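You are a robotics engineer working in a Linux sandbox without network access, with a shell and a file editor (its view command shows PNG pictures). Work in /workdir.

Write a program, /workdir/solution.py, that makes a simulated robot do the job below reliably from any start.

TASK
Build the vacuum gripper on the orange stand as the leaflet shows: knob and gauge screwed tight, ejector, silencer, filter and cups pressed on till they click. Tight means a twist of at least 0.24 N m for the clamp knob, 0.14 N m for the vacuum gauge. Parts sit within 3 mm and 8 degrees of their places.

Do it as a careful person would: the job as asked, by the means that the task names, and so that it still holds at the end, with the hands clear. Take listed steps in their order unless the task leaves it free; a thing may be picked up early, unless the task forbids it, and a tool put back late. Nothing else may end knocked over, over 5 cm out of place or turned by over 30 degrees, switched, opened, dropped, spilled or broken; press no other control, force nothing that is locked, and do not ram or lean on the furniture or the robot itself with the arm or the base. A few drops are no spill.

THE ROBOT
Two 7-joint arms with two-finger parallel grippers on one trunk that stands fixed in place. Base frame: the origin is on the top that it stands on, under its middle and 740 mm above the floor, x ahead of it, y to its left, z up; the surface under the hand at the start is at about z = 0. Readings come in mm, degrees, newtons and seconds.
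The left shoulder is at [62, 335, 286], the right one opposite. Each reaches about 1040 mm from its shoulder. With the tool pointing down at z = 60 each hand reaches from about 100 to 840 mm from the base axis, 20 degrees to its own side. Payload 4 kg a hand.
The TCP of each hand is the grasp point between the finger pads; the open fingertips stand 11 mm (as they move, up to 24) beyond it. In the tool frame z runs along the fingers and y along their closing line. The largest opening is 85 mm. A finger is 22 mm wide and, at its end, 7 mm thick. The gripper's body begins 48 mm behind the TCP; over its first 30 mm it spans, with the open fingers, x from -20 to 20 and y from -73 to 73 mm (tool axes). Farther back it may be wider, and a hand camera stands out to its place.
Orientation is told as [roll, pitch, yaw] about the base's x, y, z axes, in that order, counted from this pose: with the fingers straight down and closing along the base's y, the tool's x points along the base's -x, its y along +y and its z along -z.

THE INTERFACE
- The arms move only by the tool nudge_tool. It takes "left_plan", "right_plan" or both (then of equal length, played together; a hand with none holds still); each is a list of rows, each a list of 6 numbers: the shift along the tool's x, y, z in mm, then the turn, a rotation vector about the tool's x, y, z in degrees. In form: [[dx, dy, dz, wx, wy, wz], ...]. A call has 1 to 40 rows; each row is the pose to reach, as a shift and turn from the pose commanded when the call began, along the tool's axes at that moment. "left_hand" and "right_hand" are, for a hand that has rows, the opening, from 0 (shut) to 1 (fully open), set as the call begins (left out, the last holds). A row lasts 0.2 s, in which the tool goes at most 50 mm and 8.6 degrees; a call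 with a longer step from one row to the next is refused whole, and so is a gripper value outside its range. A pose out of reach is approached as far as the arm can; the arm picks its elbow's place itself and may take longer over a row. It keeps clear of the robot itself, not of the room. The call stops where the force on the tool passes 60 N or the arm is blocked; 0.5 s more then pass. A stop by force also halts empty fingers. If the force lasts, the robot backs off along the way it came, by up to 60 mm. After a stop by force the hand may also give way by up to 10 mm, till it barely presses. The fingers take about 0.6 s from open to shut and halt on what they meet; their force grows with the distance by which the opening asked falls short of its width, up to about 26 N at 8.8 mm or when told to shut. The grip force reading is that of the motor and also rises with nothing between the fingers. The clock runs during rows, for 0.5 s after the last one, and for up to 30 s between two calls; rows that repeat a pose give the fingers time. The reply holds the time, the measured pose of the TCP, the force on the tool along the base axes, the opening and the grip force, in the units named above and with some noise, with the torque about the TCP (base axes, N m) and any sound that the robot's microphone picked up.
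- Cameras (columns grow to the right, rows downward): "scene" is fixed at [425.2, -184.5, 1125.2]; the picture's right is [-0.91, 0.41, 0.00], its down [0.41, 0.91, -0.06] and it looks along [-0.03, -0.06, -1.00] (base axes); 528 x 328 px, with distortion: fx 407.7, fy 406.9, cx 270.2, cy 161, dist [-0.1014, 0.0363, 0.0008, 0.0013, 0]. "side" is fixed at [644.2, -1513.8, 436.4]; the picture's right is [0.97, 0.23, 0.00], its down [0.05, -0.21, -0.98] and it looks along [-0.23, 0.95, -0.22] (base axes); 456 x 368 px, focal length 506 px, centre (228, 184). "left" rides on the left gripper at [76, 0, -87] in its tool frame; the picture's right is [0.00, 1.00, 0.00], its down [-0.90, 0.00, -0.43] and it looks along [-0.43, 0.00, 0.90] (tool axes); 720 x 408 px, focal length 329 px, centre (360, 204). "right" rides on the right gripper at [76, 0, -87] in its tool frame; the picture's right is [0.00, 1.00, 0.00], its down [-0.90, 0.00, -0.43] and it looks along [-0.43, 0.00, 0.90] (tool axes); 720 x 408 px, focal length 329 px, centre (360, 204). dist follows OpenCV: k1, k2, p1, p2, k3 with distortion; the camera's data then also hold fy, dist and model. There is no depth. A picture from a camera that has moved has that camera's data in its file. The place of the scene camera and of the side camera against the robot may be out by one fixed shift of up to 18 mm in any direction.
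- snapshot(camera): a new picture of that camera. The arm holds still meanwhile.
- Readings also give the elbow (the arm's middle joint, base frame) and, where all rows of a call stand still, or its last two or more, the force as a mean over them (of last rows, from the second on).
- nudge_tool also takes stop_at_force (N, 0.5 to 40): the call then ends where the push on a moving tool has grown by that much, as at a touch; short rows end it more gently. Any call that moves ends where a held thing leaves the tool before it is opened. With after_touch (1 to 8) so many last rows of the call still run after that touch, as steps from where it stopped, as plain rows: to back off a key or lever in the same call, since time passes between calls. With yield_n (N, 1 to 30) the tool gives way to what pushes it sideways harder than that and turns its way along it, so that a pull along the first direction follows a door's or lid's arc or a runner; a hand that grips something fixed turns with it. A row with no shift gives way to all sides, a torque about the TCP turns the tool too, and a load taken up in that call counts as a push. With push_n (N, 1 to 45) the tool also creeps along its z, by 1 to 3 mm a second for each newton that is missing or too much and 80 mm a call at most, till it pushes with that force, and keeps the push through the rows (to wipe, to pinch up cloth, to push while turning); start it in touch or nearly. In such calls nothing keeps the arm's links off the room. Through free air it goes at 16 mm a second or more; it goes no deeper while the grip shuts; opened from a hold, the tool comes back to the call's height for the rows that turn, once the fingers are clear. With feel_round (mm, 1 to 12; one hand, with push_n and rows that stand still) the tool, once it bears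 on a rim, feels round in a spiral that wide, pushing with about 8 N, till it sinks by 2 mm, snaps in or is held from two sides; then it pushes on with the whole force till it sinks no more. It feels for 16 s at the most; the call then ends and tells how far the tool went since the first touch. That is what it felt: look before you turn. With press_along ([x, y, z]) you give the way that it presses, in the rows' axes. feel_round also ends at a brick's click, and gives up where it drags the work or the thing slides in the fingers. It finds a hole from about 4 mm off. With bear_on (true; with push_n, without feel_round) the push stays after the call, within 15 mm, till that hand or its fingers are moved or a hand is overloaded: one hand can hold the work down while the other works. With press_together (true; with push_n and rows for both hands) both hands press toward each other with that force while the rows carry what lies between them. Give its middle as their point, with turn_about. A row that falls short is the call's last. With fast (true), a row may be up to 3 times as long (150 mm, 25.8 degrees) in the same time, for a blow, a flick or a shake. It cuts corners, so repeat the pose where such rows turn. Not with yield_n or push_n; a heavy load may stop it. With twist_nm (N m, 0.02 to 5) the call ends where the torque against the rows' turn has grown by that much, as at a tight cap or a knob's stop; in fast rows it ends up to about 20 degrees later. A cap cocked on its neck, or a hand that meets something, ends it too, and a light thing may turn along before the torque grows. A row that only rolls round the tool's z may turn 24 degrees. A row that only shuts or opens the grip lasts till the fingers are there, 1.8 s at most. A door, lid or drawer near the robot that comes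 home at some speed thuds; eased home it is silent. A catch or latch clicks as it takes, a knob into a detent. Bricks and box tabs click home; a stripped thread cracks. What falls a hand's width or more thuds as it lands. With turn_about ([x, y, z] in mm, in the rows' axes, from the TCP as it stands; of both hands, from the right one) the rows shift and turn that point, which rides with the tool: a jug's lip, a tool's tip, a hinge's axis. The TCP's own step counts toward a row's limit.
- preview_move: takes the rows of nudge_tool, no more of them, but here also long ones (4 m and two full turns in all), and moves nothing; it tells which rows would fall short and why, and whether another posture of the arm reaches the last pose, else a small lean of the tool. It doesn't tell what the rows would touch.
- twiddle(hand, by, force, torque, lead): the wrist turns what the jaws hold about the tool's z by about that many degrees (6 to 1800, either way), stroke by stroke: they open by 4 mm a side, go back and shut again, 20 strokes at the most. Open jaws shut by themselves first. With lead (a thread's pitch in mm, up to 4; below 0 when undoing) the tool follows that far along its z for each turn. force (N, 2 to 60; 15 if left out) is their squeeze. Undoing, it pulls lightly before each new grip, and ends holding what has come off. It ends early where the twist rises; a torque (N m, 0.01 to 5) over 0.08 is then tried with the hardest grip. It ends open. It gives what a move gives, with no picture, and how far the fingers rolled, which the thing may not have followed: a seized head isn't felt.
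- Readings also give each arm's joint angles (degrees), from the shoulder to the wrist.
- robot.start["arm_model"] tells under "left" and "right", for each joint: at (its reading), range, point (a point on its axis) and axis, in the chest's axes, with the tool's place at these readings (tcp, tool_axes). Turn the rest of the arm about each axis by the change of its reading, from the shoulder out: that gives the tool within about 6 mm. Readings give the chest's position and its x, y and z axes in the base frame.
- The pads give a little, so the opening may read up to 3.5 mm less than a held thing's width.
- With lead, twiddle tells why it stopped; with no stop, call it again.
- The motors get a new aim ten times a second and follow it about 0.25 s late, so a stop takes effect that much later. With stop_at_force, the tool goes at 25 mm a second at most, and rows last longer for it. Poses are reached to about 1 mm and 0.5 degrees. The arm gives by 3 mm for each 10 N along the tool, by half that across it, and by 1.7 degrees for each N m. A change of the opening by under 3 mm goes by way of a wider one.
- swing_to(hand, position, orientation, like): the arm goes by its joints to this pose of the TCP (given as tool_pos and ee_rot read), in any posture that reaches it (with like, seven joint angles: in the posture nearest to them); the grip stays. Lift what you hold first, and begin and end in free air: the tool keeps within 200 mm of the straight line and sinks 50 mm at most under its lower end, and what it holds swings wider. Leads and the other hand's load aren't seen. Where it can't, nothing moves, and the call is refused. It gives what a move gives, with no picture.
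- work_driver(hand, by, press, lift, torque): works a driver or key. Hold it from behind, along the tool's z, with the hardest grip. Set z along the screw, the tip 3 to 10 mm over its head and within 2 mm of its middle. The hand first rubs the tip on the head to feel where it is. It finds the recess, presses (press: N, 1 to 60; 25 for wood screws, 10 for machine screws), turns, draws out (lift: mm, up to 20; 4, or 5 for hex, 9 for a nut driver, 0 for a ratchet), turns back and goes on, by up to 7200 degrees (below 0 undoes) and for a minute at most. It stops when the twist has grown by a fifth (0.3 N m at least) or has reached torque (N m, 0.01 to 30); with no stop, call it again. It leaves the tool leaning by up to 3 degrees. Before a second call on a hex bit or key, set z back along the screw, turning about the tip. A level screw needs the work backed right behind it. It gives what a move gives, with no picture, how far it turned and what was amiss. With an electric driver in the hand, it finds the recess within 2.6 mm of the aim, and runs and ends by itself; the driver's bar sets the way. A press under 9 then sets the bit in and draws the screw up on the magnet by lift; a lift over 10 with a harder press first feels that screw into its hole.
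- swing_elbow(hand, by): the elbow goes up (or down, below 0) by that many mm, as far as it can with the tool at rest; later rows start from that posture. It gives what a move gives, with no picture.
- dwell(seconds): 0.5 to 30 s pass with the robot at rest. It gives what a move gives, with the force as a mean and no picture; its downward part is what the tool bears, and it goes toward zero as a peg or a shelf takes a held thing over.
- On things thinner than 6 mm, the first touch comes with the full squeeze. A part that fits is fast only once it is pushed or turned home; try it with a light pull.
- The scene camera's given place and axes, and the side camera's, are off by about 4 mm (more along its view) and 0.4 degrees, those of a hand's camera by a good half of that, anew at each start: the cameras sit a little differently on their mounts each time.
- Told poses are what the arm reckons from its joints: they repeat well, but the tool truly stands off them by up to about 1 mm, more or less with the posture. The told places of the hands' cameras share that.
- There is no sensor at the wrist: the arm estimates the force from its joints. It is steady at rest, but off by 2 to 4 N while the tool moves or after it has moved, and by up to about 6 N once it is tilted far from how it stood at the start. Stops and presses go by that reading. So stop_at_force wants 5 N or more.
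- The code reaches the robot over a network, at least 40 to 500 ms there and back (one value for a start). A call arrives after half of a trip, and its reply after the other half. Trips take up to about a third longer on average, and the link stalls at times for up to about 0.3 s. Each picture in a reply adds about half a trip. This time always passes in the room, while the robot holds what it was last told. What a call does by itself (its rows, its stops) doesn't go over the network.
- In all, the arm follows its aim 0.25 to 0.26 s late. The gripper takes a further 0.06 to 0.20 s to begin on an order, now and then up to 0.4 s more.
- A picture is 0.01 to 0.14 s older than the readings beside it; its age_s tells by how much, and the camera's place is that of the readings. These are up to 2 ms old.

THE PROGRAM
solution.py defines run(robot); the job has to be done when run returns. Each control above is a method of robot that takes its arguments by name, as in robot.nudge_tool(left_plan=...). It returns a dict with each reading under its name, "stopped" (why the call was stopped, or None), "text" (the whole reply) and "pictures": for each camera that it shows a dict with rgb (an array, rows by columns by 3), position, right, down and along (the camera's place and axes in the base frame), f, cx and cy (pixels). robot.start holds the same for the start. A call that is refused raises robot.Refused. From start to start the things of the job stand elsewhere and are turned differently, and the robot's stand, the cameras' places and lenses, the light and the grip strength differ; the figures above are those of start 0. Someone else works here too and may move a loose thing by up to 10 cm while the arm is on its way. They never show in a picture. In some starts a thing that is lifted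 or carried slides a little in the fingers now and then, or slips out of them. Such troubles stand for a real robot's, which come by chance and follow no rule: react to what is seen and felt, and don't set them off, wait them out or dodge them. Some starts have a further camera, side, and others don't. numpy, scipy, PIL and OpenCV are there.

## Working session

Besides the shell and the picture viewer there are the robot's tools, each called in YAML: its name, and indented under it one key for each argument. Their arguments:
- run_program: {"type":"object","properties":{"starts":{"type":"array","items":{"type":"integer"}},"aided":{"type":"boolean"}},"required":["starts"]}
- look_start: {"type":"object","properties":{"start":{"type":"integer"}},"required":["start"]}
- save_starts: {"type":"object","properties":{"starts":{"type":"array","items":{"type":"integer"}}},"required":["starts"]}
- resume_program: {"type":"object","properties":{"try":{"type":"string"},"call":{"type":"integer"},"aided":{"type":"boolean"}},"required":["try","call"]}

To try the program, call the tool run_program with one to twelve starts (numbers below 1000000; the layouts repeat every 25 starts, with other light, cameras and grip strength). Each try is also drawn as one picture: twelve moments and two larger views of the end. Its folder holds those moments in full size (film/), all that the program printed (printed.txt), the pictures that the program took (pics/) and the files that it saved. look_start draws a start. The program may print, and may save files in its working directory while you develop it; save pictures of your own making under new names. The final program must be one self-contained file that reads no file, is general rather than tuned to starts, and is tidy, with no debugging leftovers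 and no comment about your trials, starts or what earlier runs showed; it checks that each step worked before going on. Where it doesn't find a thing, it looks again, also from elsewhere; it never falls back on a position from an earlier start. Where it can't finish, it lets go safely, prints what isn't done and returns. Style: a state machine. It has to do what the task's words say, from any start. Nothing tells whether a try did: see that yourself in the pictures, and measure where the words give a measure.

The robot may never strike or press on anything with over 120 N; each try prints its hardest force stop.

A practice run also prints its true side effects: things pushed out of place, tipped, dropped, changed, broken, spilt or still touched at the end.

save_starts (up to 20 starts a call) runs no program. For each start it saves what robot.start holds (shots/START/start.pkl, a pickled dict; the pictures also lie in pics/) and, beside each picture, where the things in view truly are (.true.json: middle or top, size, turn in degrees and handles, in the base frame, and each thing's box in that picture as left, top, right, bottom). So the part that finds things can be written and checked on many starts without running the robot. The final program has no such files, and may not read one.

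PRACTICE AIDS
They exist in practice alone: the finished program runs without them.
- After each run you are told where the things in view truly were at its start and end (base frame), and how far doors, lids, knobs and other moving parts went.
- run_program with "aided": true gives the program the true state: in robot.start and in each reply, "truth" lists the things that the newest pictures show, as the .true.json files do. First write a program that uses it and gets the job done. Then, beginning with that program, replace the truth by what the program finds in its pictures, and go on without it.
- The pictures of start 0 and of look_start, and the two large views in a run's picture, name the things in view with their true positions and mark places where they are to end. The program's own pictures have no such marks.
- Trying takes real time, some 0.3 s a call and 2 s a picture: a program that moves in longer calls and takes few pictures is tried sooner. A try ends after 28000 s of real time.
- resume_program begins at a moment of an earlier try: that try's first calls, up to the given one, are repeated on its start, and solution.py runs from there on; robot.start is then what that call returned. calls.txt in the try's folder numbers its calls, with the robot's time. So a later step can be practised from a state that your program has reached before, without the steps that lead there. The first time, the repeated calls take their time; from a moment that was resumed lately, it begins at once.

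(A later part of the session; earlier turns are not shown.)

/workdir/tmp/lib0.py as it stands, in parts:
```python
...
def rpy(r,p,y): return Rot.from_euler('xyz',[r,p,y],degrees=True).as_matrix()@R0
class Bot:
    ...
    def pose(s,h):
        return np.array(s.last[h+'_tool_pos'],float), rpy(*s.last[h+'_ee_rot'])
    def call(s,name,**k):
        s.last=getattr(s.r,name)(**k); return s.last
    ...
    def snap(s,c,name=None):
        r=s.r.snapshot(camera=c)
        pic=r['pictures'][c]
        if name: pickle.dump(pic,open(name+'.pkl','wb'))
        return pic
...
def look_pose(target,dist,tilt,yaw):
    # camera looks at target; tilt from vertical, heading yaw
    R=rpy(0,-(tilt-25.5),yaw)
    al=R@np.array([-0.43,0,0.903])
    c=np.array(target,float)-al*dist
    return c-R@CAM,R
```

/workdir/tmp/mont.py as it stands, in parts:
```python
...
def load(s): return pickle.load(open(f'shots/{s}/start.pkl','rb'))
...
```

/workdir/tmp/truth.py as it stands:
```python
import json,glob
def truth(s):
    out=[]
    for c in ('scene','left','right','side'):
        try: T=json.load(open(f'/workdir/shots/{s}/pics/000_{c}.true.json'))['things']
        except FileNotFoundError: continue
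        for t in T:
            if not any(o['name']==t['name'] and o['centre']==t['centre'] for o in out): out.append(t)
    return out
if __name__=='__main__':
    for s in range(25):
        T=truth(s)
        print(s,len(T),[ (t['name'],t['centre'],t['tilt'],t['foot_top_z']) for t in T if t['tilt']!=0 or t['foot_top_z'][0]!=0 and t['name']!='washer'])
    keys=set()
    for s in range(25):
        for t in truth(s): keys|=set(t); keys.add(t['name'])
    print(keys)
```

View /workdir/tmp/leaf1.png

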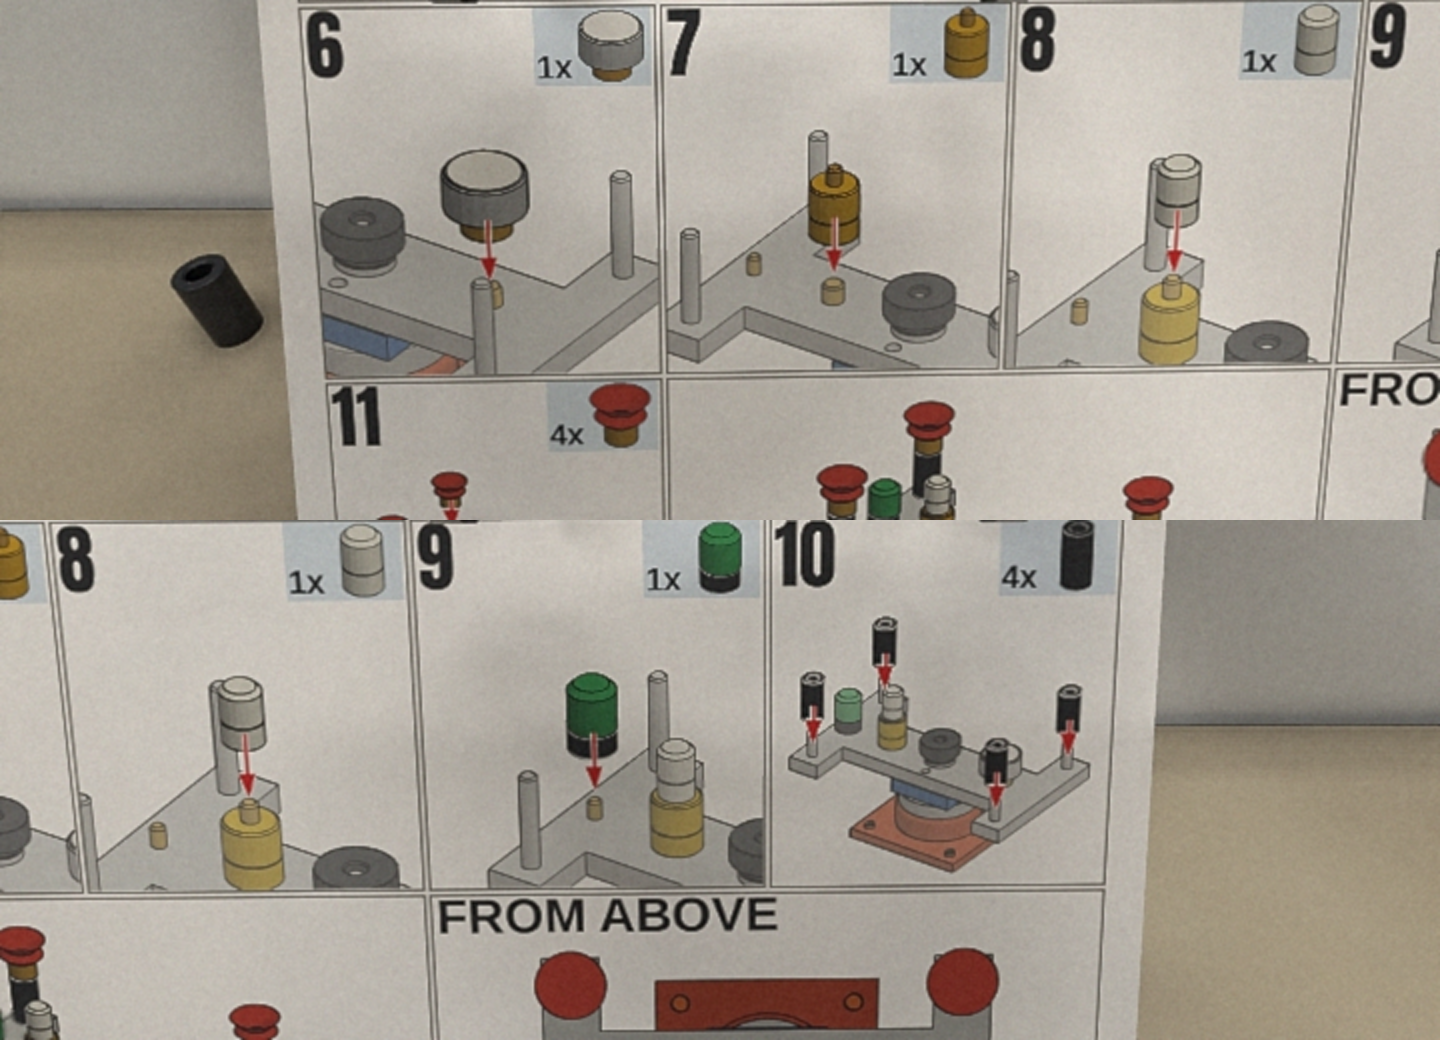

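run_program:
  starts: [8]
  aided: true

```text
start 8: the program ran to its end; ended at 55 s after 58 calls; force stops 0; side effects: none; picture: runs/004_start8/film.png
truly, at the start (base frame, mm): adapter plate middle [200.0, -378.0, 6.0], turned -121.0 degrees; gripper frame middle [166.0, 146.0, 29.0], turned 40.0 degrees; stem sleeve middle [210.0, -99.0, 18.0], turned 132.0 degrees; stem sleeve middle [575.0, 216.0, 18.0], turned 134.0 degrees; stem sleeve middle [339.0, 322.0, 18.0], turned 23.0 degrees; stem sleeve middle [270.0, -183.0, 26.0], turned 171.0 degrees; clamp knob middle [178.0, -172.0, 8.0], turned -2.0 degrees; vacuum gauge middle [311.0, -253.0, 14.0], turned -176.0 degrees; ejector middle [124.0, -33.0, 17.0], turned 128.0 degrees; silencer middle [412.0, -95.0, 12.0], turned 179.0 degrees; air filter middle [397.0, -267.0, 16.0], turned -66.0 degrees; suction cup middle [97.0, -241.0, 14.0], turned -49.0 degrees; suction cup middle [456.0, -562.0, 14.0], turned 71.0 degrees; suction cup middle [322.0, -318.0, 23.0], turned -147.0 degrees; suction cup middle [202.0, -456.0, 14.0], turned 129.0 degrees; leaflet middle [548.0, -87.0, 133.0], turned -90.0 degrees
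truly, at the end (base frame, mm): adapter plate middle [200.0, -378.0, 6.0], turned -121.0 degrees; gripper frame middle [166.0, 146.0, 29.0], turned 40.0 degrees; washer middle [207.0, -283.0, 15.0], turned -61.0 degrees; stem sleeve middle [210.0, -99.0, 18.0], turned 132.0 degrees; stem sleeve middle [575.0, 216.0, 18.0], turned 134.0 degrees; stem sleeve middle [339.0, 322.0, 18.0], turned 23.0 degrees; stem sleeve middle [270.0, -183.0, 26.0], turned 171.0 degrees; clamp knob middle [178.0, -172.0, 8.0], turned -2.0 degrees; vacuum gauge middle [311.0, -253.0, 14.0], turned -176.0 degrees; ejector middle [124.0, -33.0, 17.0], turned 128.0 degrees; silencer middle [412.0, -95.0, 12.0], turned 179.0 degrees; air filter middle [397.0, -267.0, 16.0], turned -66.0 degrees; suction cup middle [97.0, -241.0, 14.0], turned -49.0 degrees; suction cup middle [456.0, -562.0, 14.0], turned 71.0 degrees; suction cup middle [322.0, -318.0, 23.0], turned -147.0 degrees; suction cup middle [202.0, -456.0, 14.0], turned 129.0 degrees
.0, -93.0] [-0.2, -1.0, -0.4] []
go right [ 338.8 -267.    75.6] -> [ 251.5 -319.8  118.8] [0.5, -0.8, 27.4] None [-113.7, -28.0, -87.5, 144.7, -42.8, 45.2, -93.1] [-1.1, -1.5, -1.1] []
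go right [ 338.2 -121.9   95.5] -> [ 257.2 -309.4  118.7] [0.2, -2.2, 26.8] None [-111.0, -28.1, -87.1, 145.0, -45.0, 44.8, -94.3] [0.3, -1.0, 0.6] []
go right [ 338.2 -121.9   95.5] -> [ 263.  -299.9  119.8] [0.3, -3.5, 26.3] None [-109.1, -28.2, -86.9, 144.8, -46.7, 45.0, -95.4] [-0.2, -2.0, -0.1] []
go right [ 330 -200  250] -> [ 329.2 -199.6  250.4] [-0.2, -0.1, 0.4] None [-93.2, -46.0, -68.2, 113.5, -41.8, 88.0, -144.8] [-0.8, -1.8, 1.1] []
go right [ 179.4 -169.5   74.5] -> [ 191.1 -169.5   87.4] [0.1, 0.2, 55.3] None [-74.7, -46.9, -86.3, 144.9, -59.1, 58.0, -92.8] [-0.4, -2.9, 1.5] []
go right [ 179.4 -169.5   74.5] -> [ 189.8 -169.    85.9] [0.1, 0.2, 56.3] None [-74.7, -47.6, -86.1, 145.1, -59.7, 58.5, -91.2] [-0.1, -2.9, 0.2] []
go right [ 178.  -218.6   78.8] -> [ 190.5 -167.9   86.3] [0.1, 0.2, 56.8] None [-74.5, -47.6, -86.2, 144.8, -59.6, 58.6, -91.2] [0.0, -3.6, 0.4] []
go right [ 178.  -218.6   78.8] -> [ 190.7 -168.8   86.9] [0.4, -0.1, 57.1] None [-75.0, -47.1, -86.1, 145.1, -59.6, 58.4, -90.1] [0.2, -2.5, 0.4] []
go right [ 330 -300  300] -> [ 330.3 -300.3  300.5] [0.0, -0.1, -0.2] None [-103.8, -38.2, -62.0, 110.2, -33.2, 90.1, -132.4] [0.8, -0.4, -0.7] []
go left [158.3 152.4 113.6] -> [158.2 152.4 113.5] [0.4, 0.1, -40.0] None [45.1, 9.1, -18.1, 144.0, 6.8, 27.8, 151.0] [2.2, 2.8, 1.3] []
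go left [158.3 152.4 113.6] -> [158.4 152.4 113.5] [-0.5, -0.2, -40.1] None [43.5, 8.8, -18.5, 144.4, 5.3, 27.0, 153.6] [1.1, 2.5, 0.7] []
go left [190.  125.9 108.8] -> [190.4 126.  109.1] [0.0, 25.7, -40.0] None [40.7, 30.1, -14.1, 118.2, 1.0, 57.4, 164.8] [1.2, 3.5, -0.7] []
go left [190.  125.9 108.8] -> [190.2 126.  109. ] [0.1, 25.6, -40.0] None [40.7, 30.1, -14.1, 118.3, 1.0, 57.3, 164.7] [1.4, 3.3, -0.4] []
go left [141.7 212.9 108. ] -> [168.1 164.8 107.6] [-3.4, 0.4, -53.4] None [21.2, 11.9, -34.4, 144.9, 7.6, 25.8, 171.5] [1.5, 0.0, -1.2] []
go left [141.7 212.9 108. ] -> [167.7 164.8 108.2] [-3.5, 0.2, -53.4] None [7.7, 14.9, -50.8, 144.9, 18.0, 26.7, 159.7] [1.2, 1.3, -0.8] []
go left [124.   21.8  96.5] -> [166.3 162.1 107.9] [-3.6, -0.3, -54.4] None [1.1, 18.5, -60.9, 144.9, 27.5, 27.9, 149.2] [1.6, 1.5, -0.8] []
go left [124.   21.8  96.5] -> [166.2 159.2 107.7] [-3.9, -1.1, -55.0] None [-4.6, 24.2, -71.6, 145.0, 39.4, 31.2, 135.3] [1.4, 1.0, 0.1] []
```

```bash
cd /workdir; cat > tmp/show.py <<'E'
import pickle,cv2,numpy as np,sys
run=sys.argv[1]; names=sys.argv[2:]
ims=[]
for n in names:
    im=pickle.load(open(f'runs/{run}/{n}.pkl','rb'))['rgb'].copy()
    cv2.putText(im,n,(5,20),0,0.6,(255,255,0),1); ims.append(im)
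if len(ims)%2: ims.append(ims[0]*0)
cv2.imwrite('tmp/show.png',np.vstack([np.hstack(ims[i:i+2]) for i in range(0,len(ims),2)])[...,::-1])
E
python3 tmp/show.py 004_start8 standA standB standC standD gaugeA gaugeB washB adA; cp tmp/show.png tmp/show1.png;  python3 tmp/show.py 004_start8 cupA knobA frameA frameB frameC ejA
```

```text
(no output)
```

View /workdir/tmp/show1.png

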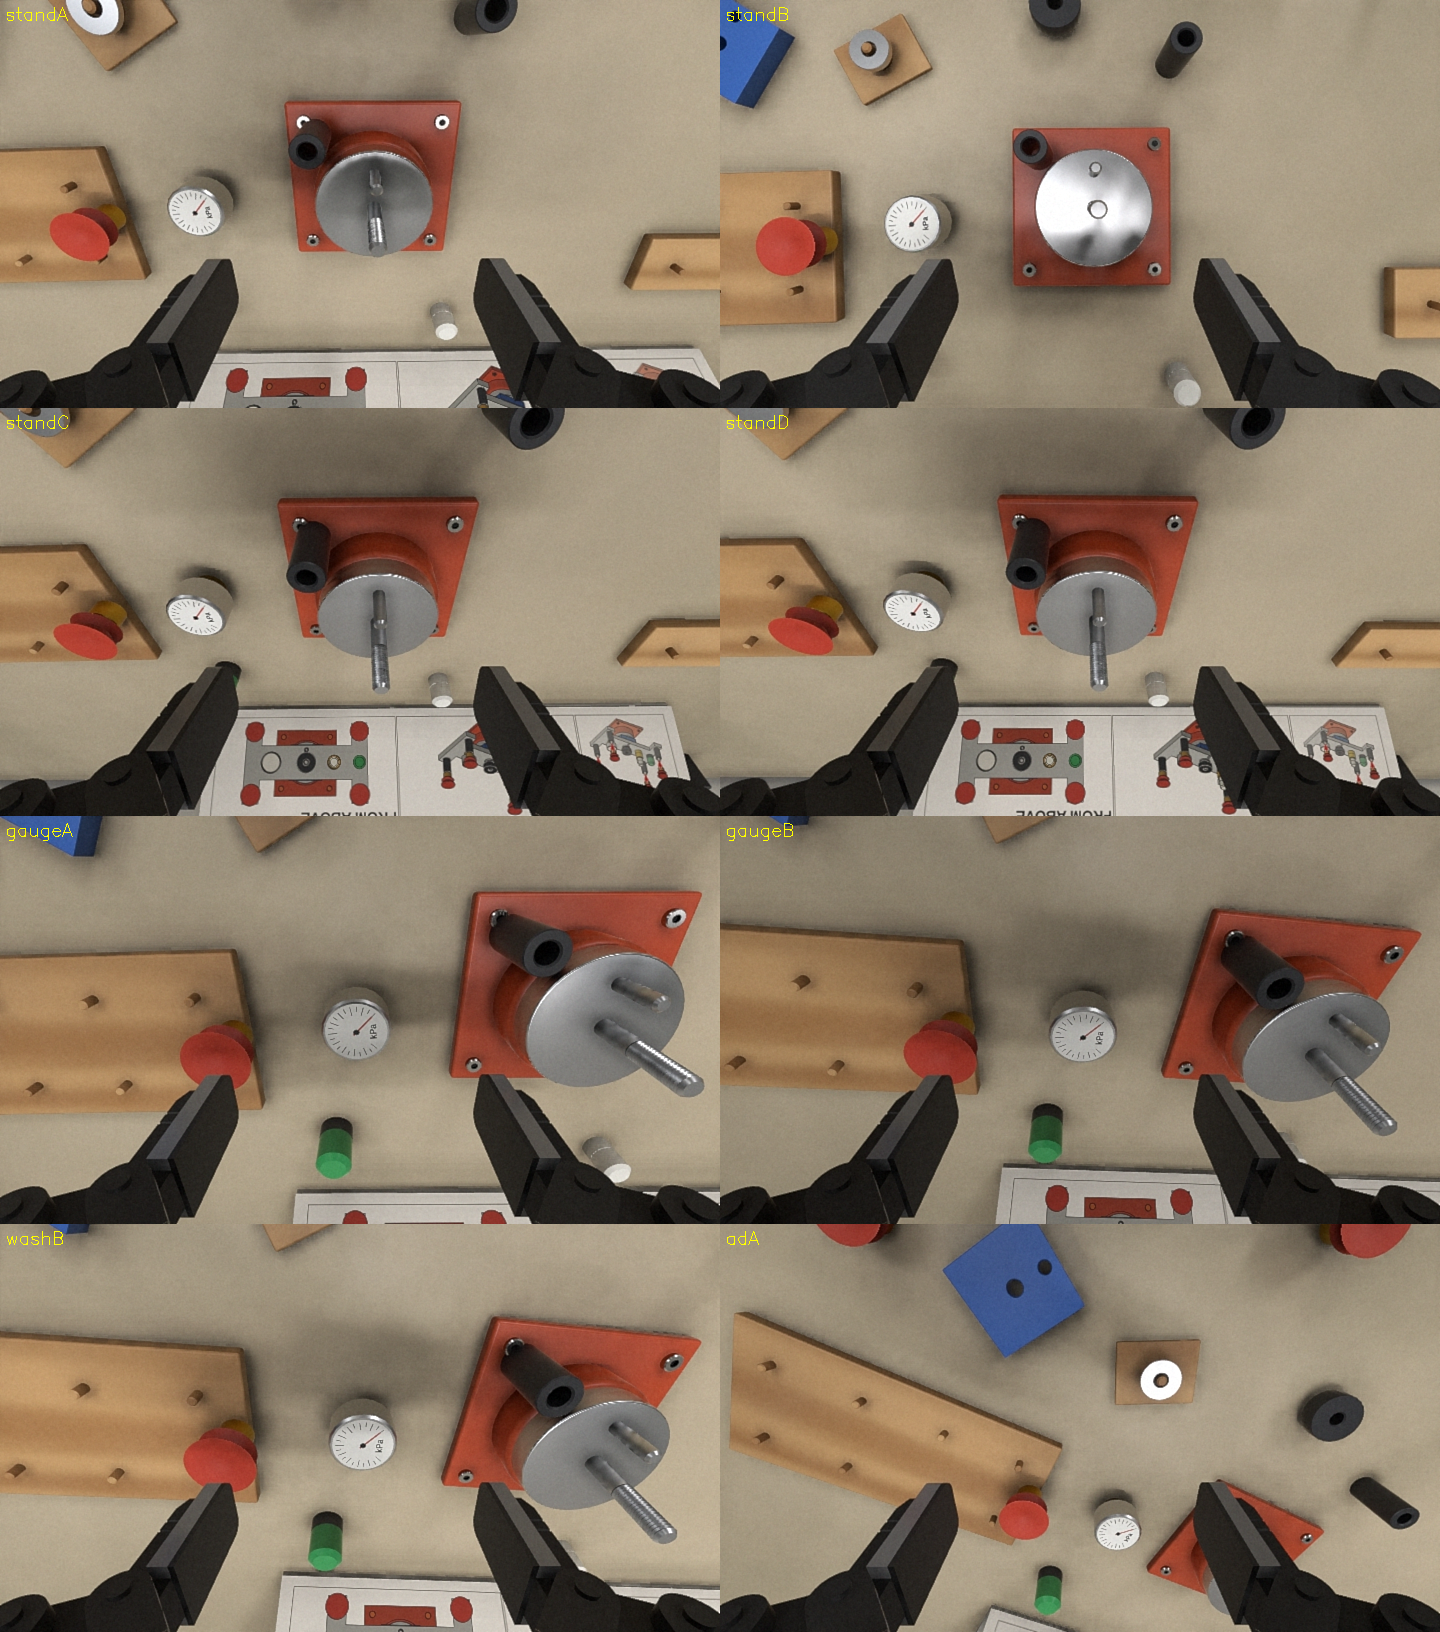

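View /workdir/tmp/show.png

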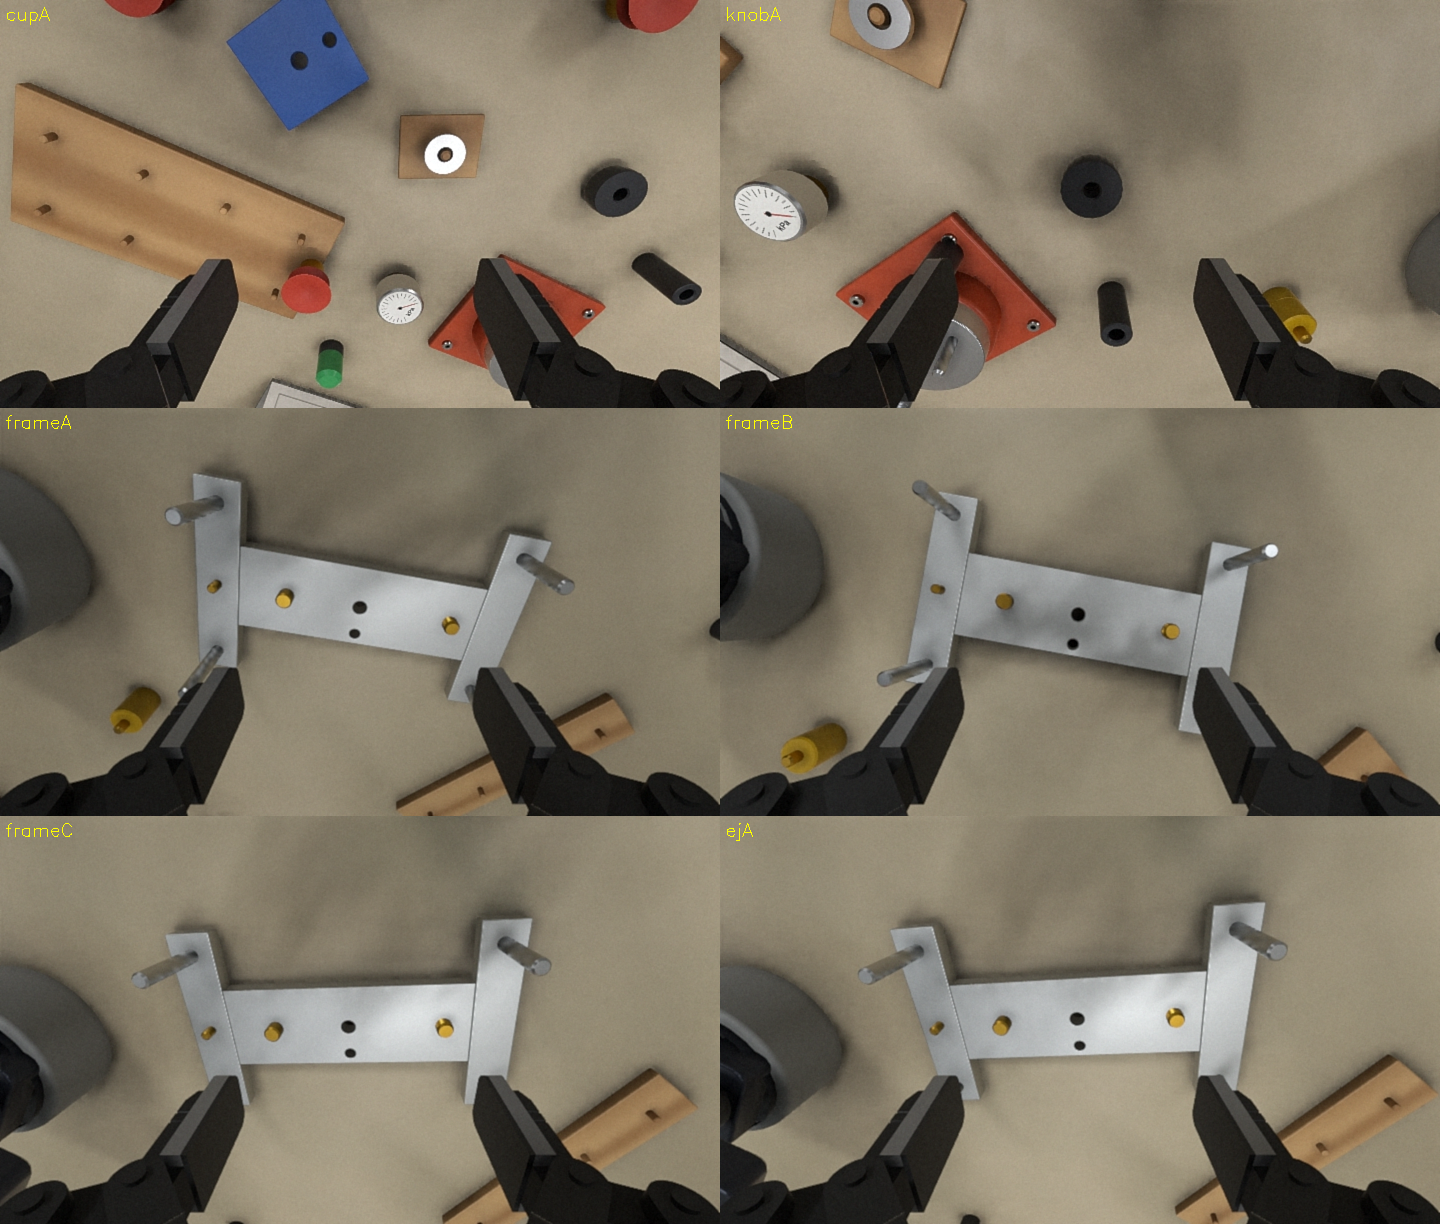

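```bash
cd /workdir; python3 -c "import torch" 2>&1; python3 -c "import numba" 2>&1; python3 -c "import mujoco" 2>&1; pip list 2>/dev/null | head -40; which gcc g++; python3 - <<'E'
import sys,pickle; sys.path.insert(0,'tmp')
from truth import *
from lib0 import *
for s in range(25):
    out=[]
    for t in truth(s):
        c=t['centre']; dl=np.hypot(c[0]-62,c[1]-335); dr=np.hypot(c[0]-62,c[1]+335)
        if not(250<dl<690) and not (250<dr<690) or np.hypot(c[0],c[1])<130: out.append((t['name'][-6:],c[:2],round(dl),round(dr)))
    st=pickle.load(open(f'shots/{s}/start.pkl','rb'))
    R=rpy(*st['left_ee_rot']); P=st['pictures']['left']
    print(s,out,(R.T@(P['position']-st['left_tool_pos'])).round(1), (R.T@P['along']).round(3))
E
cat tmp/lib0.py > solution.py; cat >> solution.py <<'E'
import time
def run(robot):
    b=Bot(robot)
    print([m for m in dir(robot) if not m.startswith('_')])
    h='right'
    p,R=b.pose(h)
    cmd=[p,R]
    def mv(p1,R1,n,hold,**k):
        p0,Ra=cmd
        d=Ra.T@(np.array(p1,float)-p0); w=Rot.from_matrix(Ra.T@R1).as_rotvec(degrees=True)
        rows=[list(map(float,np.r_[d,w]*(i+1)/n)) for i in range(n)]; rows+=[rows[-1]]*hold
        t=time.time()
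        r=b.call('nudge_tool',right_plan=rows,**k)
        cmd[:]=[np.array(p1,float),R1]
        rep('mv %d %d %.1fs'%(n,hold,time.time()-t))
    def rep(s):
        q,Q=b.pose(h)
        print(s,b.last['clock'],(q-cmd[0]).round(1),Rot.from_matrix(Q@cmd[1].T).as_rotvec(degrees=True).round(2),b.last['right_force'],b.last['stopped'])
    mv([330,-250,250],rpy(0,0,60),12,0)
    for i in range(3): b.call('dwell',seconds=0.5); rep('dwell')
    mv([330,-150,150],rpy(0,0,60),6,3)
    for i in range(2): b.call('dwell',seconds=1); rep('dwell')
    mv([330,-150,140],rpy(0,0,60),2,3)
    mv([331,-150,140],rpy(0,0,60),1,3)
    mv([332,-150,140],rpy(0,0,60),1,3)
    mv([332,-149.5,140],rpy(0,0,60),1,3)
    mv([332,-149,140],rpy(0,0,60),1,3)
    mv([332,-149,140],rpy(0,0,90),4,3)
    mv([332,-149,140],rpy(0,0,30),8,3)
    t=time.time()
    r=robot.preview_move(right_plan=[[0,0,-50,0,0,0],[150,-50,-50,0,0,0],[250,-150,100,0,0,0],[250,-150,100,0,0,150]]); print(time.time()-t,{k:v for k,v in r.items()})
    r=robot.preview_move(right_plan=[[0,0,-50,0,0,0]]); print({k:v for k,v in r.items()})
    r=b.call('swing_to',hand='right',position=[330,-250,250],orientation=[0,0,-150]); print(r['text'])
    t=time.time(); b.snap('right'); print(time.time()-t)
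E
```

```text
Traceback (most recent call last):
  File "<string>", line 1, in <module>
    import torch
ModuleNotFoundError: No module named 'torch'
Traceback (most recent call last):
  File "<string>", line 1, in <module>
    import numba
ModuleNotFoundError: No module named 'numba'
0 [] [ 76.6  -1.3 -88.1] [-0.429 -0.     0.903]
1 [('p knob', [209.0, -391.0], 741, 157)] [ 76.2   1.6 -87.6] [-0.431 -0.001  0.903]
2 [('washer', [237.0, -378.0], 734, 180), ('on cup', [133.0, -427.0], 765, 116)] [ 74.   -0.2 -87.9] [-0.43  -0.002  0.903]
3 [('sleeve', [275.0, 375.0], 217, 741), ('filter', [252.0, -458.0], 815, 226)] [ 76.9   1.  -87.8] [-0.43   0.     0.903]
4 [(' gauge', [179.0, -490.0], 833, 194)] [ 74.    0.5 -88. ] [-0.43   0.     0.903]
5 [('on cup', [242.0, -469.0], 824, 224)] [ 75.9   1.1 -87.7] [-0.43   0.002  0.903]
6 [('washer', [109.0, -55.0], 393, 284), ('sleeve', [18.0, 109.0], 230, 446), (' gauge', [277.0, -398.0], 764, 224), ('filter', [270.0, -327.0], 694, 208)] [ 76.9   1.  -88.2] [-0.43  -0.     0.903]
7 [] [ 74.6   1.3 -87.7] [-0.429 -0.001  0.903]
8 [(' plate', [200.0, -378.0], 726, 145), ('jector', [124.0, -33.0], 373, 308), ('on cup', [202.0, -456.0], 803, 185)] [ 75.7  -1.5 -87.8] [-0.43   0.001  0.903]
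9 [(' gauge', [238.0, -483.0], 837, 230), ('on cup', [221.0, -363.0], 716, 161)] [ 75.5  -1.4 -88. ] [-0.43   0.001  0.903]
10 [('on cup', [283.0, -438.0], 804, 244), ('on cup', [148.0, -417.0], 757, 119)] [ 76.8   0.7 -87.6] [-0.432 -0.     0.902]
11 [('p knob', [213.0, -437.0], 787, 182), ('on cup', [131.0, -451.0], 789, 135)] [ 76.    1.4 -87.9] [-0.43   0.     0.903]
12 [('lencer', [116.0, -406.0], 743, 89), ('on cup', [289.0, -362.0], 733, 229)] [ 77.   -0.  -87.8] [-0.433 -0.     0.902]
13 [] [ 75.9  -1.6 -87.7] [-0.431  0.002  0.902]
14 [(' gauge', [306.0, -383.0], 758, 249)] [ 76.9   0.5 -87.6] [-0.432  0.001  0.902]
15 [('on cup', [254.0, -378.0], 738, 197)] [ 76.4  -1.5 -87.9] [-0.432  0.001  0.902]
16 [(' gauge', [111.0, 57.0], 282, 395), ('lencer', [71.0, -68.0], 403, 267)] [ 77.2   0.  -87.8] [-0.43   0.002  0.903]
17 [(' gauge', [208.0, -475.0], 823, 202)] [ 76.7  -1.5 -87.7] [-0.429 -0.     0.903]
18 [('p knob', [81.0, 93.0], 243, 428), ('on cup', [22.0, -93.0], 430, 245)] [ 75.3  -1.7 -87.8] [-0.431  0.001  0.902]
19 [(' gauge', [139.0, -376.0], 715, 87), ('lencer', [247.0, -348.0], 708, 185)] [ 74.6  -0.5 -87.5] [-0.431 -0.001  0.902]
20 [] [ 77.7  -0.9 -88. ] [-0.431 -0.     0.902]
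21 [(' plate', [248.0, -434.0], 791, 211)] [ 77.2   0.2 -87.7] [-0.431  0.     0.902]
22 [('on cup', [247.0, -365.0], 724, 187)] [ 75.8   1.4 -87.8] [-0.43   0.001  0.903]
23 [('on cup', [195.0, -410.0], 757, 153)] [ 74.7  -1.1 -87.9] [-0.43   0.     0.903]
24 [('sleeve', [84.0, -15.0], 351, 321), ('p knob', [93.0, -410.0], 746, 81)] [ 75.1  -1.5 -88. ] [-0.43  -0.002  0.903]
which: no gcc in (/usr/local/sbin:/usr/local/bin:/usr/sbin:/usr/bin:/sbin:/bin)
which: no g++ in (/usr/local/sbin:/usr/local/bin:/usr/sbin:/usr/bin:/sbin:/bin)
```

run_program:
  starts: [8]

```text
start 8: the program ran to its end; ended at 35 s after 18 calls; force stops 0; side effects: none; picture: runs/005_start8/film.png
truly, at the start (base frame, mm): adapter plate middle [200.0, -378.0, 6.0], turned -121.0 degrees; gripper frame middle [166.0, 146.0, 29.0], turned 40.0 degrees; stem sleeve middle [210.0, -99.0, 18.0], turned 132.0 degrees; stem sleeve middle [575.0, 216.0, 18.0], turned 134.0 degrees; stem sleeve middle [339.0, 322.0, 18.0], turned 23.0 degrees; stem sleeve middle [270.0, -183.0, 26.0], turned 171.0 degrees; clamp knob middle [178.0, -172.0, 8.0], turned -2.0 degrees; vacuum gauge middle [311.0, -253.0, 14.0], turned -176.0 degrees; ejector middle [124.0, -33.0, 17.0], turned 128.0 degrees; silencer middle [412.0, -95.0, 12.0], turned 179.0 degrees; air filter middle [397.0, -267.0, 16.0], turned -66.0 degrees; suction cup middle [97.0, -241.0, 14.0], turned -49.0 degrees; suction cup middle [456.0, -562.0, 14.0], turned 71.0 degrees; suction cup middle [322.0, -318.0, 23.0], turned -147.0 degrees; suction cup middle [202.0, -456.0, 14.0], turned 129.0 degrees; leaflet middle [548.0, -87.0, 133.0], turned -90.0 degrees
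truly, at the end (base frame, mm): adapter plate middle [200.0, -378.0, 6.0], turned -121.0 degrees; gripper frame middle [166.0, 146.0, 29.0], turned 40.0 degrees; washer middle [207.0, -283.0, 15.0], turned -61.0 degrees; stem sleeve middle [210.0, -99.0, 18.0], turned 132.0 degrees; stem sleeve middle [575.0, 216.0, 18.0], turned 134.0 degrees; stem sleeve middle [339.0, 322.0, 18.0], turned 23.0 degrees; stem sleeve middle [270.0, -183.0, 26.0], turned 171.0 degrees; clamp knob middle [178.0, -172.0, 8.0], turned -2.0 degrees; vacuum gauge middle [311.0, -253.0, 14.0], turned -176.0 degrees; ejector middle [124.0, -33.0, 17.0], turned 128.0 degrees; silencer middle [412.0, -95.0, 12.0], turned 179.0 degrees; air filter middle [397.0, -267.0, 16.0], turned -66.0 degrees; suction cup middle [97.0, -241.0, 14.0], turned -49.0 degrees; suction cup middle [456.0, -562.0, 14.0], turned 71.0 degrees; suction cup middle [322.0, -318.0, 23.0], turned -147.0 degrees; suction cup middle [202.0, -456.0, 14.0], turned 129.0 degrees
['Refused', 'start']
mv 12 0 2.4s 3.0 [-1.   0.  -0.5] [-0.05 -0.09  0.  ] [1.2, -2.5, 1.2] None
dwell 4.1 [-0.4 -0.1 -0.3] [-0.05 -0.09  0.  ] [0.6, -1.9, 0.1] None
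dwell 5.2 [-0.4 -0.1 -0.4] [-0.05 -0.09  0.  ] [0.5, -1.8, 0.2] None
dwell 6.4 [-0.4 -0.1 -0.4] [-0.05 -0.09  0.  ] [0.8, -1.5, 0.1] None
mv 6 3 1.6s 8.8 [-0.3 -0.1  0. ] [0. 0. 0.] [0.6, -1.2, 1.2] None
dwell 10.4 [-0.3 -0.1  0. ] [0. 0. 0.] [0.3, -1.0, 1.7] None
dwell 12.0 [-0.3 -0.1  0. ] [0. 0. 0.] [0.2, -0.6, 1.5] None
mv 2 3 1.0s 13.7 [ 0.2 -0.1  0.1] [ 0.09 -0.05  0.  ] [-0.9, 0.1, 2.4] None
mv 1 3 0.9s 15.1 [-0.2 -0.2  0.3] [0. 0. 0.] [-0.7, 0.3, 1.0] None
mv 1 3 0.9s 16.6 [-0.2  0.2  0.2] [0. 0. 0.] [-0.6, -0.8, 1.3] None
mv 1 3 1.2s 18.0 [-0.2 -0.3  0.3] [0. 0. 0.] [-0.4, -0.8, 1.2] None
mv 1 3 0.7s 19.4 [-0.2 -0.8  0.3] [0. 0. 0.] [-0.4, -0.9, 1.1] None
mv 4 3 0.9s 21.5 [ 0.6 -0.5 -0.2] [-0.  -0.1  0. ] [1.1, -1.1, 0.6] None
mv 8 3 1.7s 24.3 [-0.2 -0.4 -0.2] [ 0.05 -0.09 -0.1 ] [-0.6, -2.1, 1.0] None
1.0482606887817383 {'stopped': None, 'text': 'right hand would fall short: row 3, 4 (row 3: joint 4 at its end (1 is at the shoulder); short by 169.0 mm and 0.0 degrees; no clear posture reaches the last pose from here; it does with the tool turned by [7.0, 13.0, 0.0] degrees about the base axes)', 'right hand would fall short': 'row 3, 4 (row 3: joint 4 at its end (1 is at the shoulder); short by 169.0 mm and 0.0 degrees; no clear posture reaches the last pose from here; it does with the tool turned by [7.0, 13.0, 0.0] degrees about the base axes)', 'pictures': {}}
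{'stopped': None, 'text': 'every row is in reach', 'every row is in reach': '', 'pictures': {}}
clock: 34.8
left_tool_pos: [459.8, -12.5, 380.6]
left_ee_rot: [0.0, 0.0, 0.0]
left_force: [0.3, 1.6, -1.0]
left_wrist_torque: [-0.31, 0.09, 0.05]
left_width: 85.1
left_grip_force: 0.2
left_joint angles: [41.3, 30.7, 1.8, 51.5, -0.9, 97.8, 140.1]
left_elbow: [224.9, 192.1, 647.9]
right_tool_pos: [330.3, -249.8, 250.2]
right_ee_rot: [0.0, 0.0, -150.3]
right_force: [1.4, 0.1, 0.8]
right_wrist_torque: [-0.06, 0.23, -0.06]
right_width: 85.1
right_grip_force: 0.1
right_joint angles: [17.7, 0.5, 1.5, 117.4, 0.0, 62.1, 13.5]
right_elbow: [65.0, -334.1, 707.0]
chest position: [0.1, 0.0, 285.9]
chest axes: [[1.0, 0.0, 0.0], [0.0, 1.0, 0.0], [0.0, 0.0, 1.0]]
1.3111586570739746
```

```bash
cd /workdir; head -c 2500 runs/005_start8/printed.txt
```

```text
['Refused', 'start']
mv 12 0 2.4s 3.0 [-1.   0.  -0.5] [-0.05 -0.09  0.  ] [1.2, -2.5, 1.2] None
dwell 4.1 [-0.4 -0.1 -0.3] [-0.05 -0.09  0.  ] [0.6, -1.9, 0.1] None
dwell 5.2 [-0.4 -0.1 -0.4] [-0.05 -0.09  0.  ] [0.5, -1.8, 0.2] None
dwell 6.4 [-0.4 -0.1 -0.4] [-0.05 -0.09  0.  ] [0.8, -1.5, 0.1] None
mv 6 3 1.6s 8.8 [-0.3 -0.1  0. ] [0. 0. 0.] [0.6, -1.2, 1.2] None
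dwell 10.4 [-0.3 -0.1  0. ] [0. 0. 0.] [0.3, -1.0, 1.7] None
dwell 12.0 [-0.3 -0.1  0. ] [0. 0. 0.] [0.2, -0.6, 1.5] None
mv 2 3 1.0s 13.7 [ 0.2 -0.1  0.1] [ 0.09 -0.05  0.  ] [-0.9, 0.1, 2.4] None
mv 1 3 0.9s 15.1 [-0.2 -0.2  0.3] [0. 0. 0.] [-0.7, 0.3, 1.0] None
mv 1 3 0.9s 16.6 [-0.2  0.2  0.2] [0. 0. 0.] [-0.6, -0.8, 1.3] None
mv 1 3 1.2s 18.0 [-0.2 -0.3  0.3] [0. 0. 0.] [-0.4, -0.8, 1.2] None
mv 1 3 0.7s 19.4 [-0.2 -0.8  0.3] [0. 0. 0.] [-0.4, -0.9, 1.1] None
mv 4 3 0.9s 21.5 [ 0.6 -0.5 -0.2] [-0.  -0.1  0. ] [1.1, -1.1, 0.6] None
mv 8 3 1.7s 24.3 [-0.2 -0.4 -0.2] [ 0.05 -0.09 -0.1 ] [-0.6, -2.1, 1.0] None
1.0482606887817383 {'stopped': None, 'text': 'right hand would fall short: row 3, 4 (row 3: joint 4 at its end (1 is at the shoulder); short by 169.0 mm and 0.0 degrees; no clear posture reaches the last pose from here; it does with the tool turned by [7.0, 13.0, 0.0] degrees about the base axes)', 'right hand would fall short': 'row 3, 4 (row 3: joint 4 at its end (1 is at the shoulder); short by 169.0 mm and 0.0 degrees; no clear posture reaches the last pose from here; it does with the tool turned by [7.0, 13.0, 0.0] degrees about the base axes)', 'pictures': {}}
{'stopped': None, 'text': 'every row is in reach', 'every row is in reach': '', 'pictures': {}}
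clock: 34.8
left_tool_pos: [459.8, -12.5, 380.6]
left_ee_rot: [0.0, 0.0, 0.0]
left_force: [0.3, 1.6, -1.0]
left_wrist_torque: [-0.31, 0.09, 0.05]
left_width: 85.1
left_grip_force: 0.2
left_joint angles: [41.3, 30.7, 1.8, 51.5, -0.9, 97.8, 140.1]
left_elbow: [224.9, 192.1, 647.9]
right_tool_pos: [330.3, -249.8, 250.2]
right_ee_rot: [0.0, 0.0, -150.3]
right_force: [1.4, 0.1, 0.8]
right_wrist_torque: [-0.06, 0.23, -0.06]
right_width: 85.1
right_grip_force: 0.1
right_joint angles: [17.7, 0.5, 1.5, 117.4, 0.0, 62.1, 13.5]
right_elbow: [65.0, -334.1, 707.0]
chest position: [0.1, 0.0, 285.9]
chest axes: [[1.0, 0.0, 0.0], [0.0, 1.0, 0.0], [0.0, 0.0, 1.0]]
1.3111586570739746
```

```bash
cd /workdir; python3 - <<'E'
import sys,pickle; sys.path.insert(0,'tmp')
from lib0 import *
tiles=[]
for s in range(25):
    st=pickle.load(open(f'shots/{s}/start.pkl','rb'))
    row=[]
    for h in('left','right'):
        R=rpy(*st[h+'_ee_rot']); P=st['pictures'][h]
        g=cv2.cvtColor(P['rgb'],cv2.COLOR_RGB2GRAY)
        if h=='right' and s<12:
            print(s,(R.T@(P['position']-st[h+'_tool_pos'])).round(1), (R.T@P['along']).round(4),(R.T@P['right']).round(4),P.keys() if s==0 else '')
            t=np.hstack([P['rgb'][250:310,195:255],P['rgb'][250:310,465:525]])
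            t=cv2.resize(t,None,fx=4,fy=4,interpolation=cv2.INTER_NEAREST)
            t[38,::3]=(255,0,0); t[::3,176]=(255,0,0); t[::3,240+60]=(255,0,0)
            tiles.append(t)
cv2.imwrite('tmp/show.png',np.vstack([np.hstack(tiles[i:i+3]) for i in range(0,12,3)])[...,::-1])
E
```

```text
0 [ 75.9   0.1 -87.5] [-4.286e-01  8.000e-04  9.034e-01] [-0.0022  1.     -0.0019] dict_keys(['position', 'right', 'down', 'along', 'f', 'cx', 'cy', 'age_s', 'rgb'])
1 [ 75.6   0.4 -87.9] [-0.4306 -0.0021  0.9025] [-0.0015  1.      0.0016] 
2 [ 75.7  -0.1 -87.6] [-4.301e-01 -8.000e-04  9.028e-01] [-2.e-04  1.e+00  8.e-04] 
3 [ 75.7   0.5 -87.6] [-4.306e-01 -9.000e-04  9.025e-01] [-1.1e-03  1.0e+00  6.0e-04] 
4 [ 75.6  -0.2 -87.6] [-4.312e-01  1.000e-04  9.023e-01] [-0.0017  1.     -0.001 ] 
5 [ 75.1  -0.2 -87.5] [-0.4294  0.0028  0.9031] [ 0.0027  1.     -0.0018] 
6 [ 75.4   0.3 -87.7] [-4.300e-01 -5.000e-04  9.028e-01] [0.0013 1.     0.0012] 
7 [ 75.5  -0.2 -87.7] [-0.4309 -0.0012  0.9024] [-3.0e-04  1.0e+00  1.2e-03] 
8 [ 75.9  -0.1 -87.4] [-4.315e-01  1.000e-04  9.021e-01] [6.e-04 1.e+00 3.e-04] 
9 [ 76.1  -0.1 -87.8] [-4.312e-01  3.000e-04  9.023e-01] [7.e-04 1.e+00 0.e+00] 
10 [ 75.7   0.2 -87.8] [-4.318e-01  6.000e-04  9.020e-01] [ 1.2e-03  1.0e+00 -1.0e-04] 
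11 [ 75.5   0.2 -87.8] [-0.4302  0.0011  0.9027] [ 5.e-04  1.e+00 -9.e-04] 
```

View /workdir/tmp/show.png

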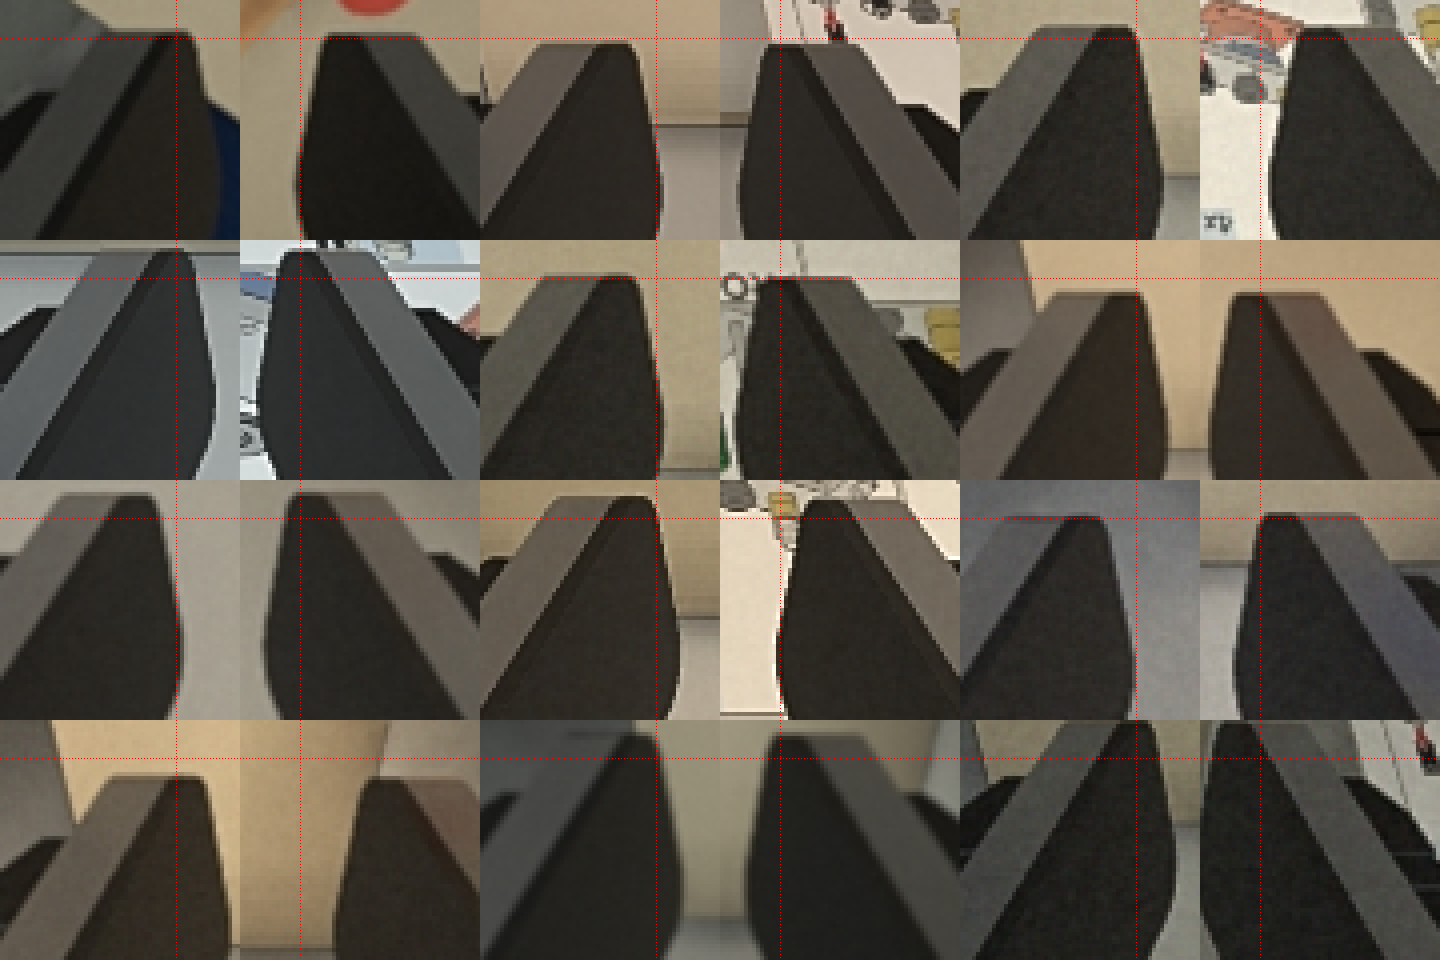

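```bash
cd /workdir; cat tmp/lib0.py > solution.py; cat >> solution.py <<'E'
import time
def run(robot):
    b=Bot(robot)
    log=[]
    def go(h,p,R,hand=None):
        rows=b.rows(h,p,R); rows+=[rows[-1]]*3
        k={h+'_plan':rows}
        if hand is not None: k[h+'_hand']=hand
        r=b.call('nudge_tool',**k)
        if np.linalg.norm(b.pose(h)[0]-p)>3: print('short',h,p,b.pose(h)[0])
    def snap(h,name):
        r=robot.snapshot(camera=h)
        pic=r['pictures'][h]
        p,R=b.pose(h)
        print(name,(R.T@(pic['position']-p)).round(1),(R.T@pic['along']).round(4),(R.T@pic['right']).round(4),b.last[h+'_width'],list(r.keys()) if not log else '')
        log.append(dict(name=name,hand=h,pic=pic,p=p,R=R,width=b.last[h+'_width'],q=b.last[h+'_joint angles'],truth=r.get('truth')))
    def view(h,name,t,d,tilt,yaw,hand=None):
        p,R=look_pose(t,d,tilt,yaw)
        go(h,p,R,hand); snap(h,name)
    go('left',[330,300,380],rpy(0,0,0))
    go('right',[330,-300,330],rpy(0,0,0))
    S=[302,-153,40]
    for yaw in (0,45,90,135,180,225,270):
        go('right',[302,-153,130],rpy(0,0,yaw)); snap('right',f'rot{yaw}')
    view('right','standT',S,200,60,225)
    view('right','standU',S,200,65,180)
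    view('right','standV',S,200,65,135)
    view('right','partsA',[330,-290,15],200,55,135)
    view('right','partsB',[330,-290,15],190,55,180)
    view('right','partsC',[220,-280,15],180,45,180)
    view('right','partsD',[190,-180,15],190,60,200)
    view('right','partsE',[150,-60,15],210,55,170)
    go('right',[400,-300,250],rpy(0,0,180))
    for w in (0.75,0.5,0.4,0.3,0.2,0.1,0.0,1.0):
        go('right',[400,-420,120],rpy(0,0,180),w); snap('right',f'w{w}')
    go('left',[330,300,250],rpy(0,0,-90))
    for yaw in (-45,-90,-135,-180,-225):
        go('left',[200,110,160],rpy(0,0,yaw)); snap('left',f'lrot{yaw}')
    view('left','frameA',[166,146,20],220,10,-180)
    view('left','frameB',[166,146,20],220,55,-180)
    view('left','frameC',[166,146,20],220,55,-230)
    go('left',[300,100,250],rpy(0,0,-180))
    for yaw in (-180,-120,-60,0):
        go('left',[302,-153,130],rpy(0,0,yaw)); snap('left',f'lst{yaw}')
    pickle.dump(log,open('log.pkl','wb'))
E
```

```text
(no output)
```

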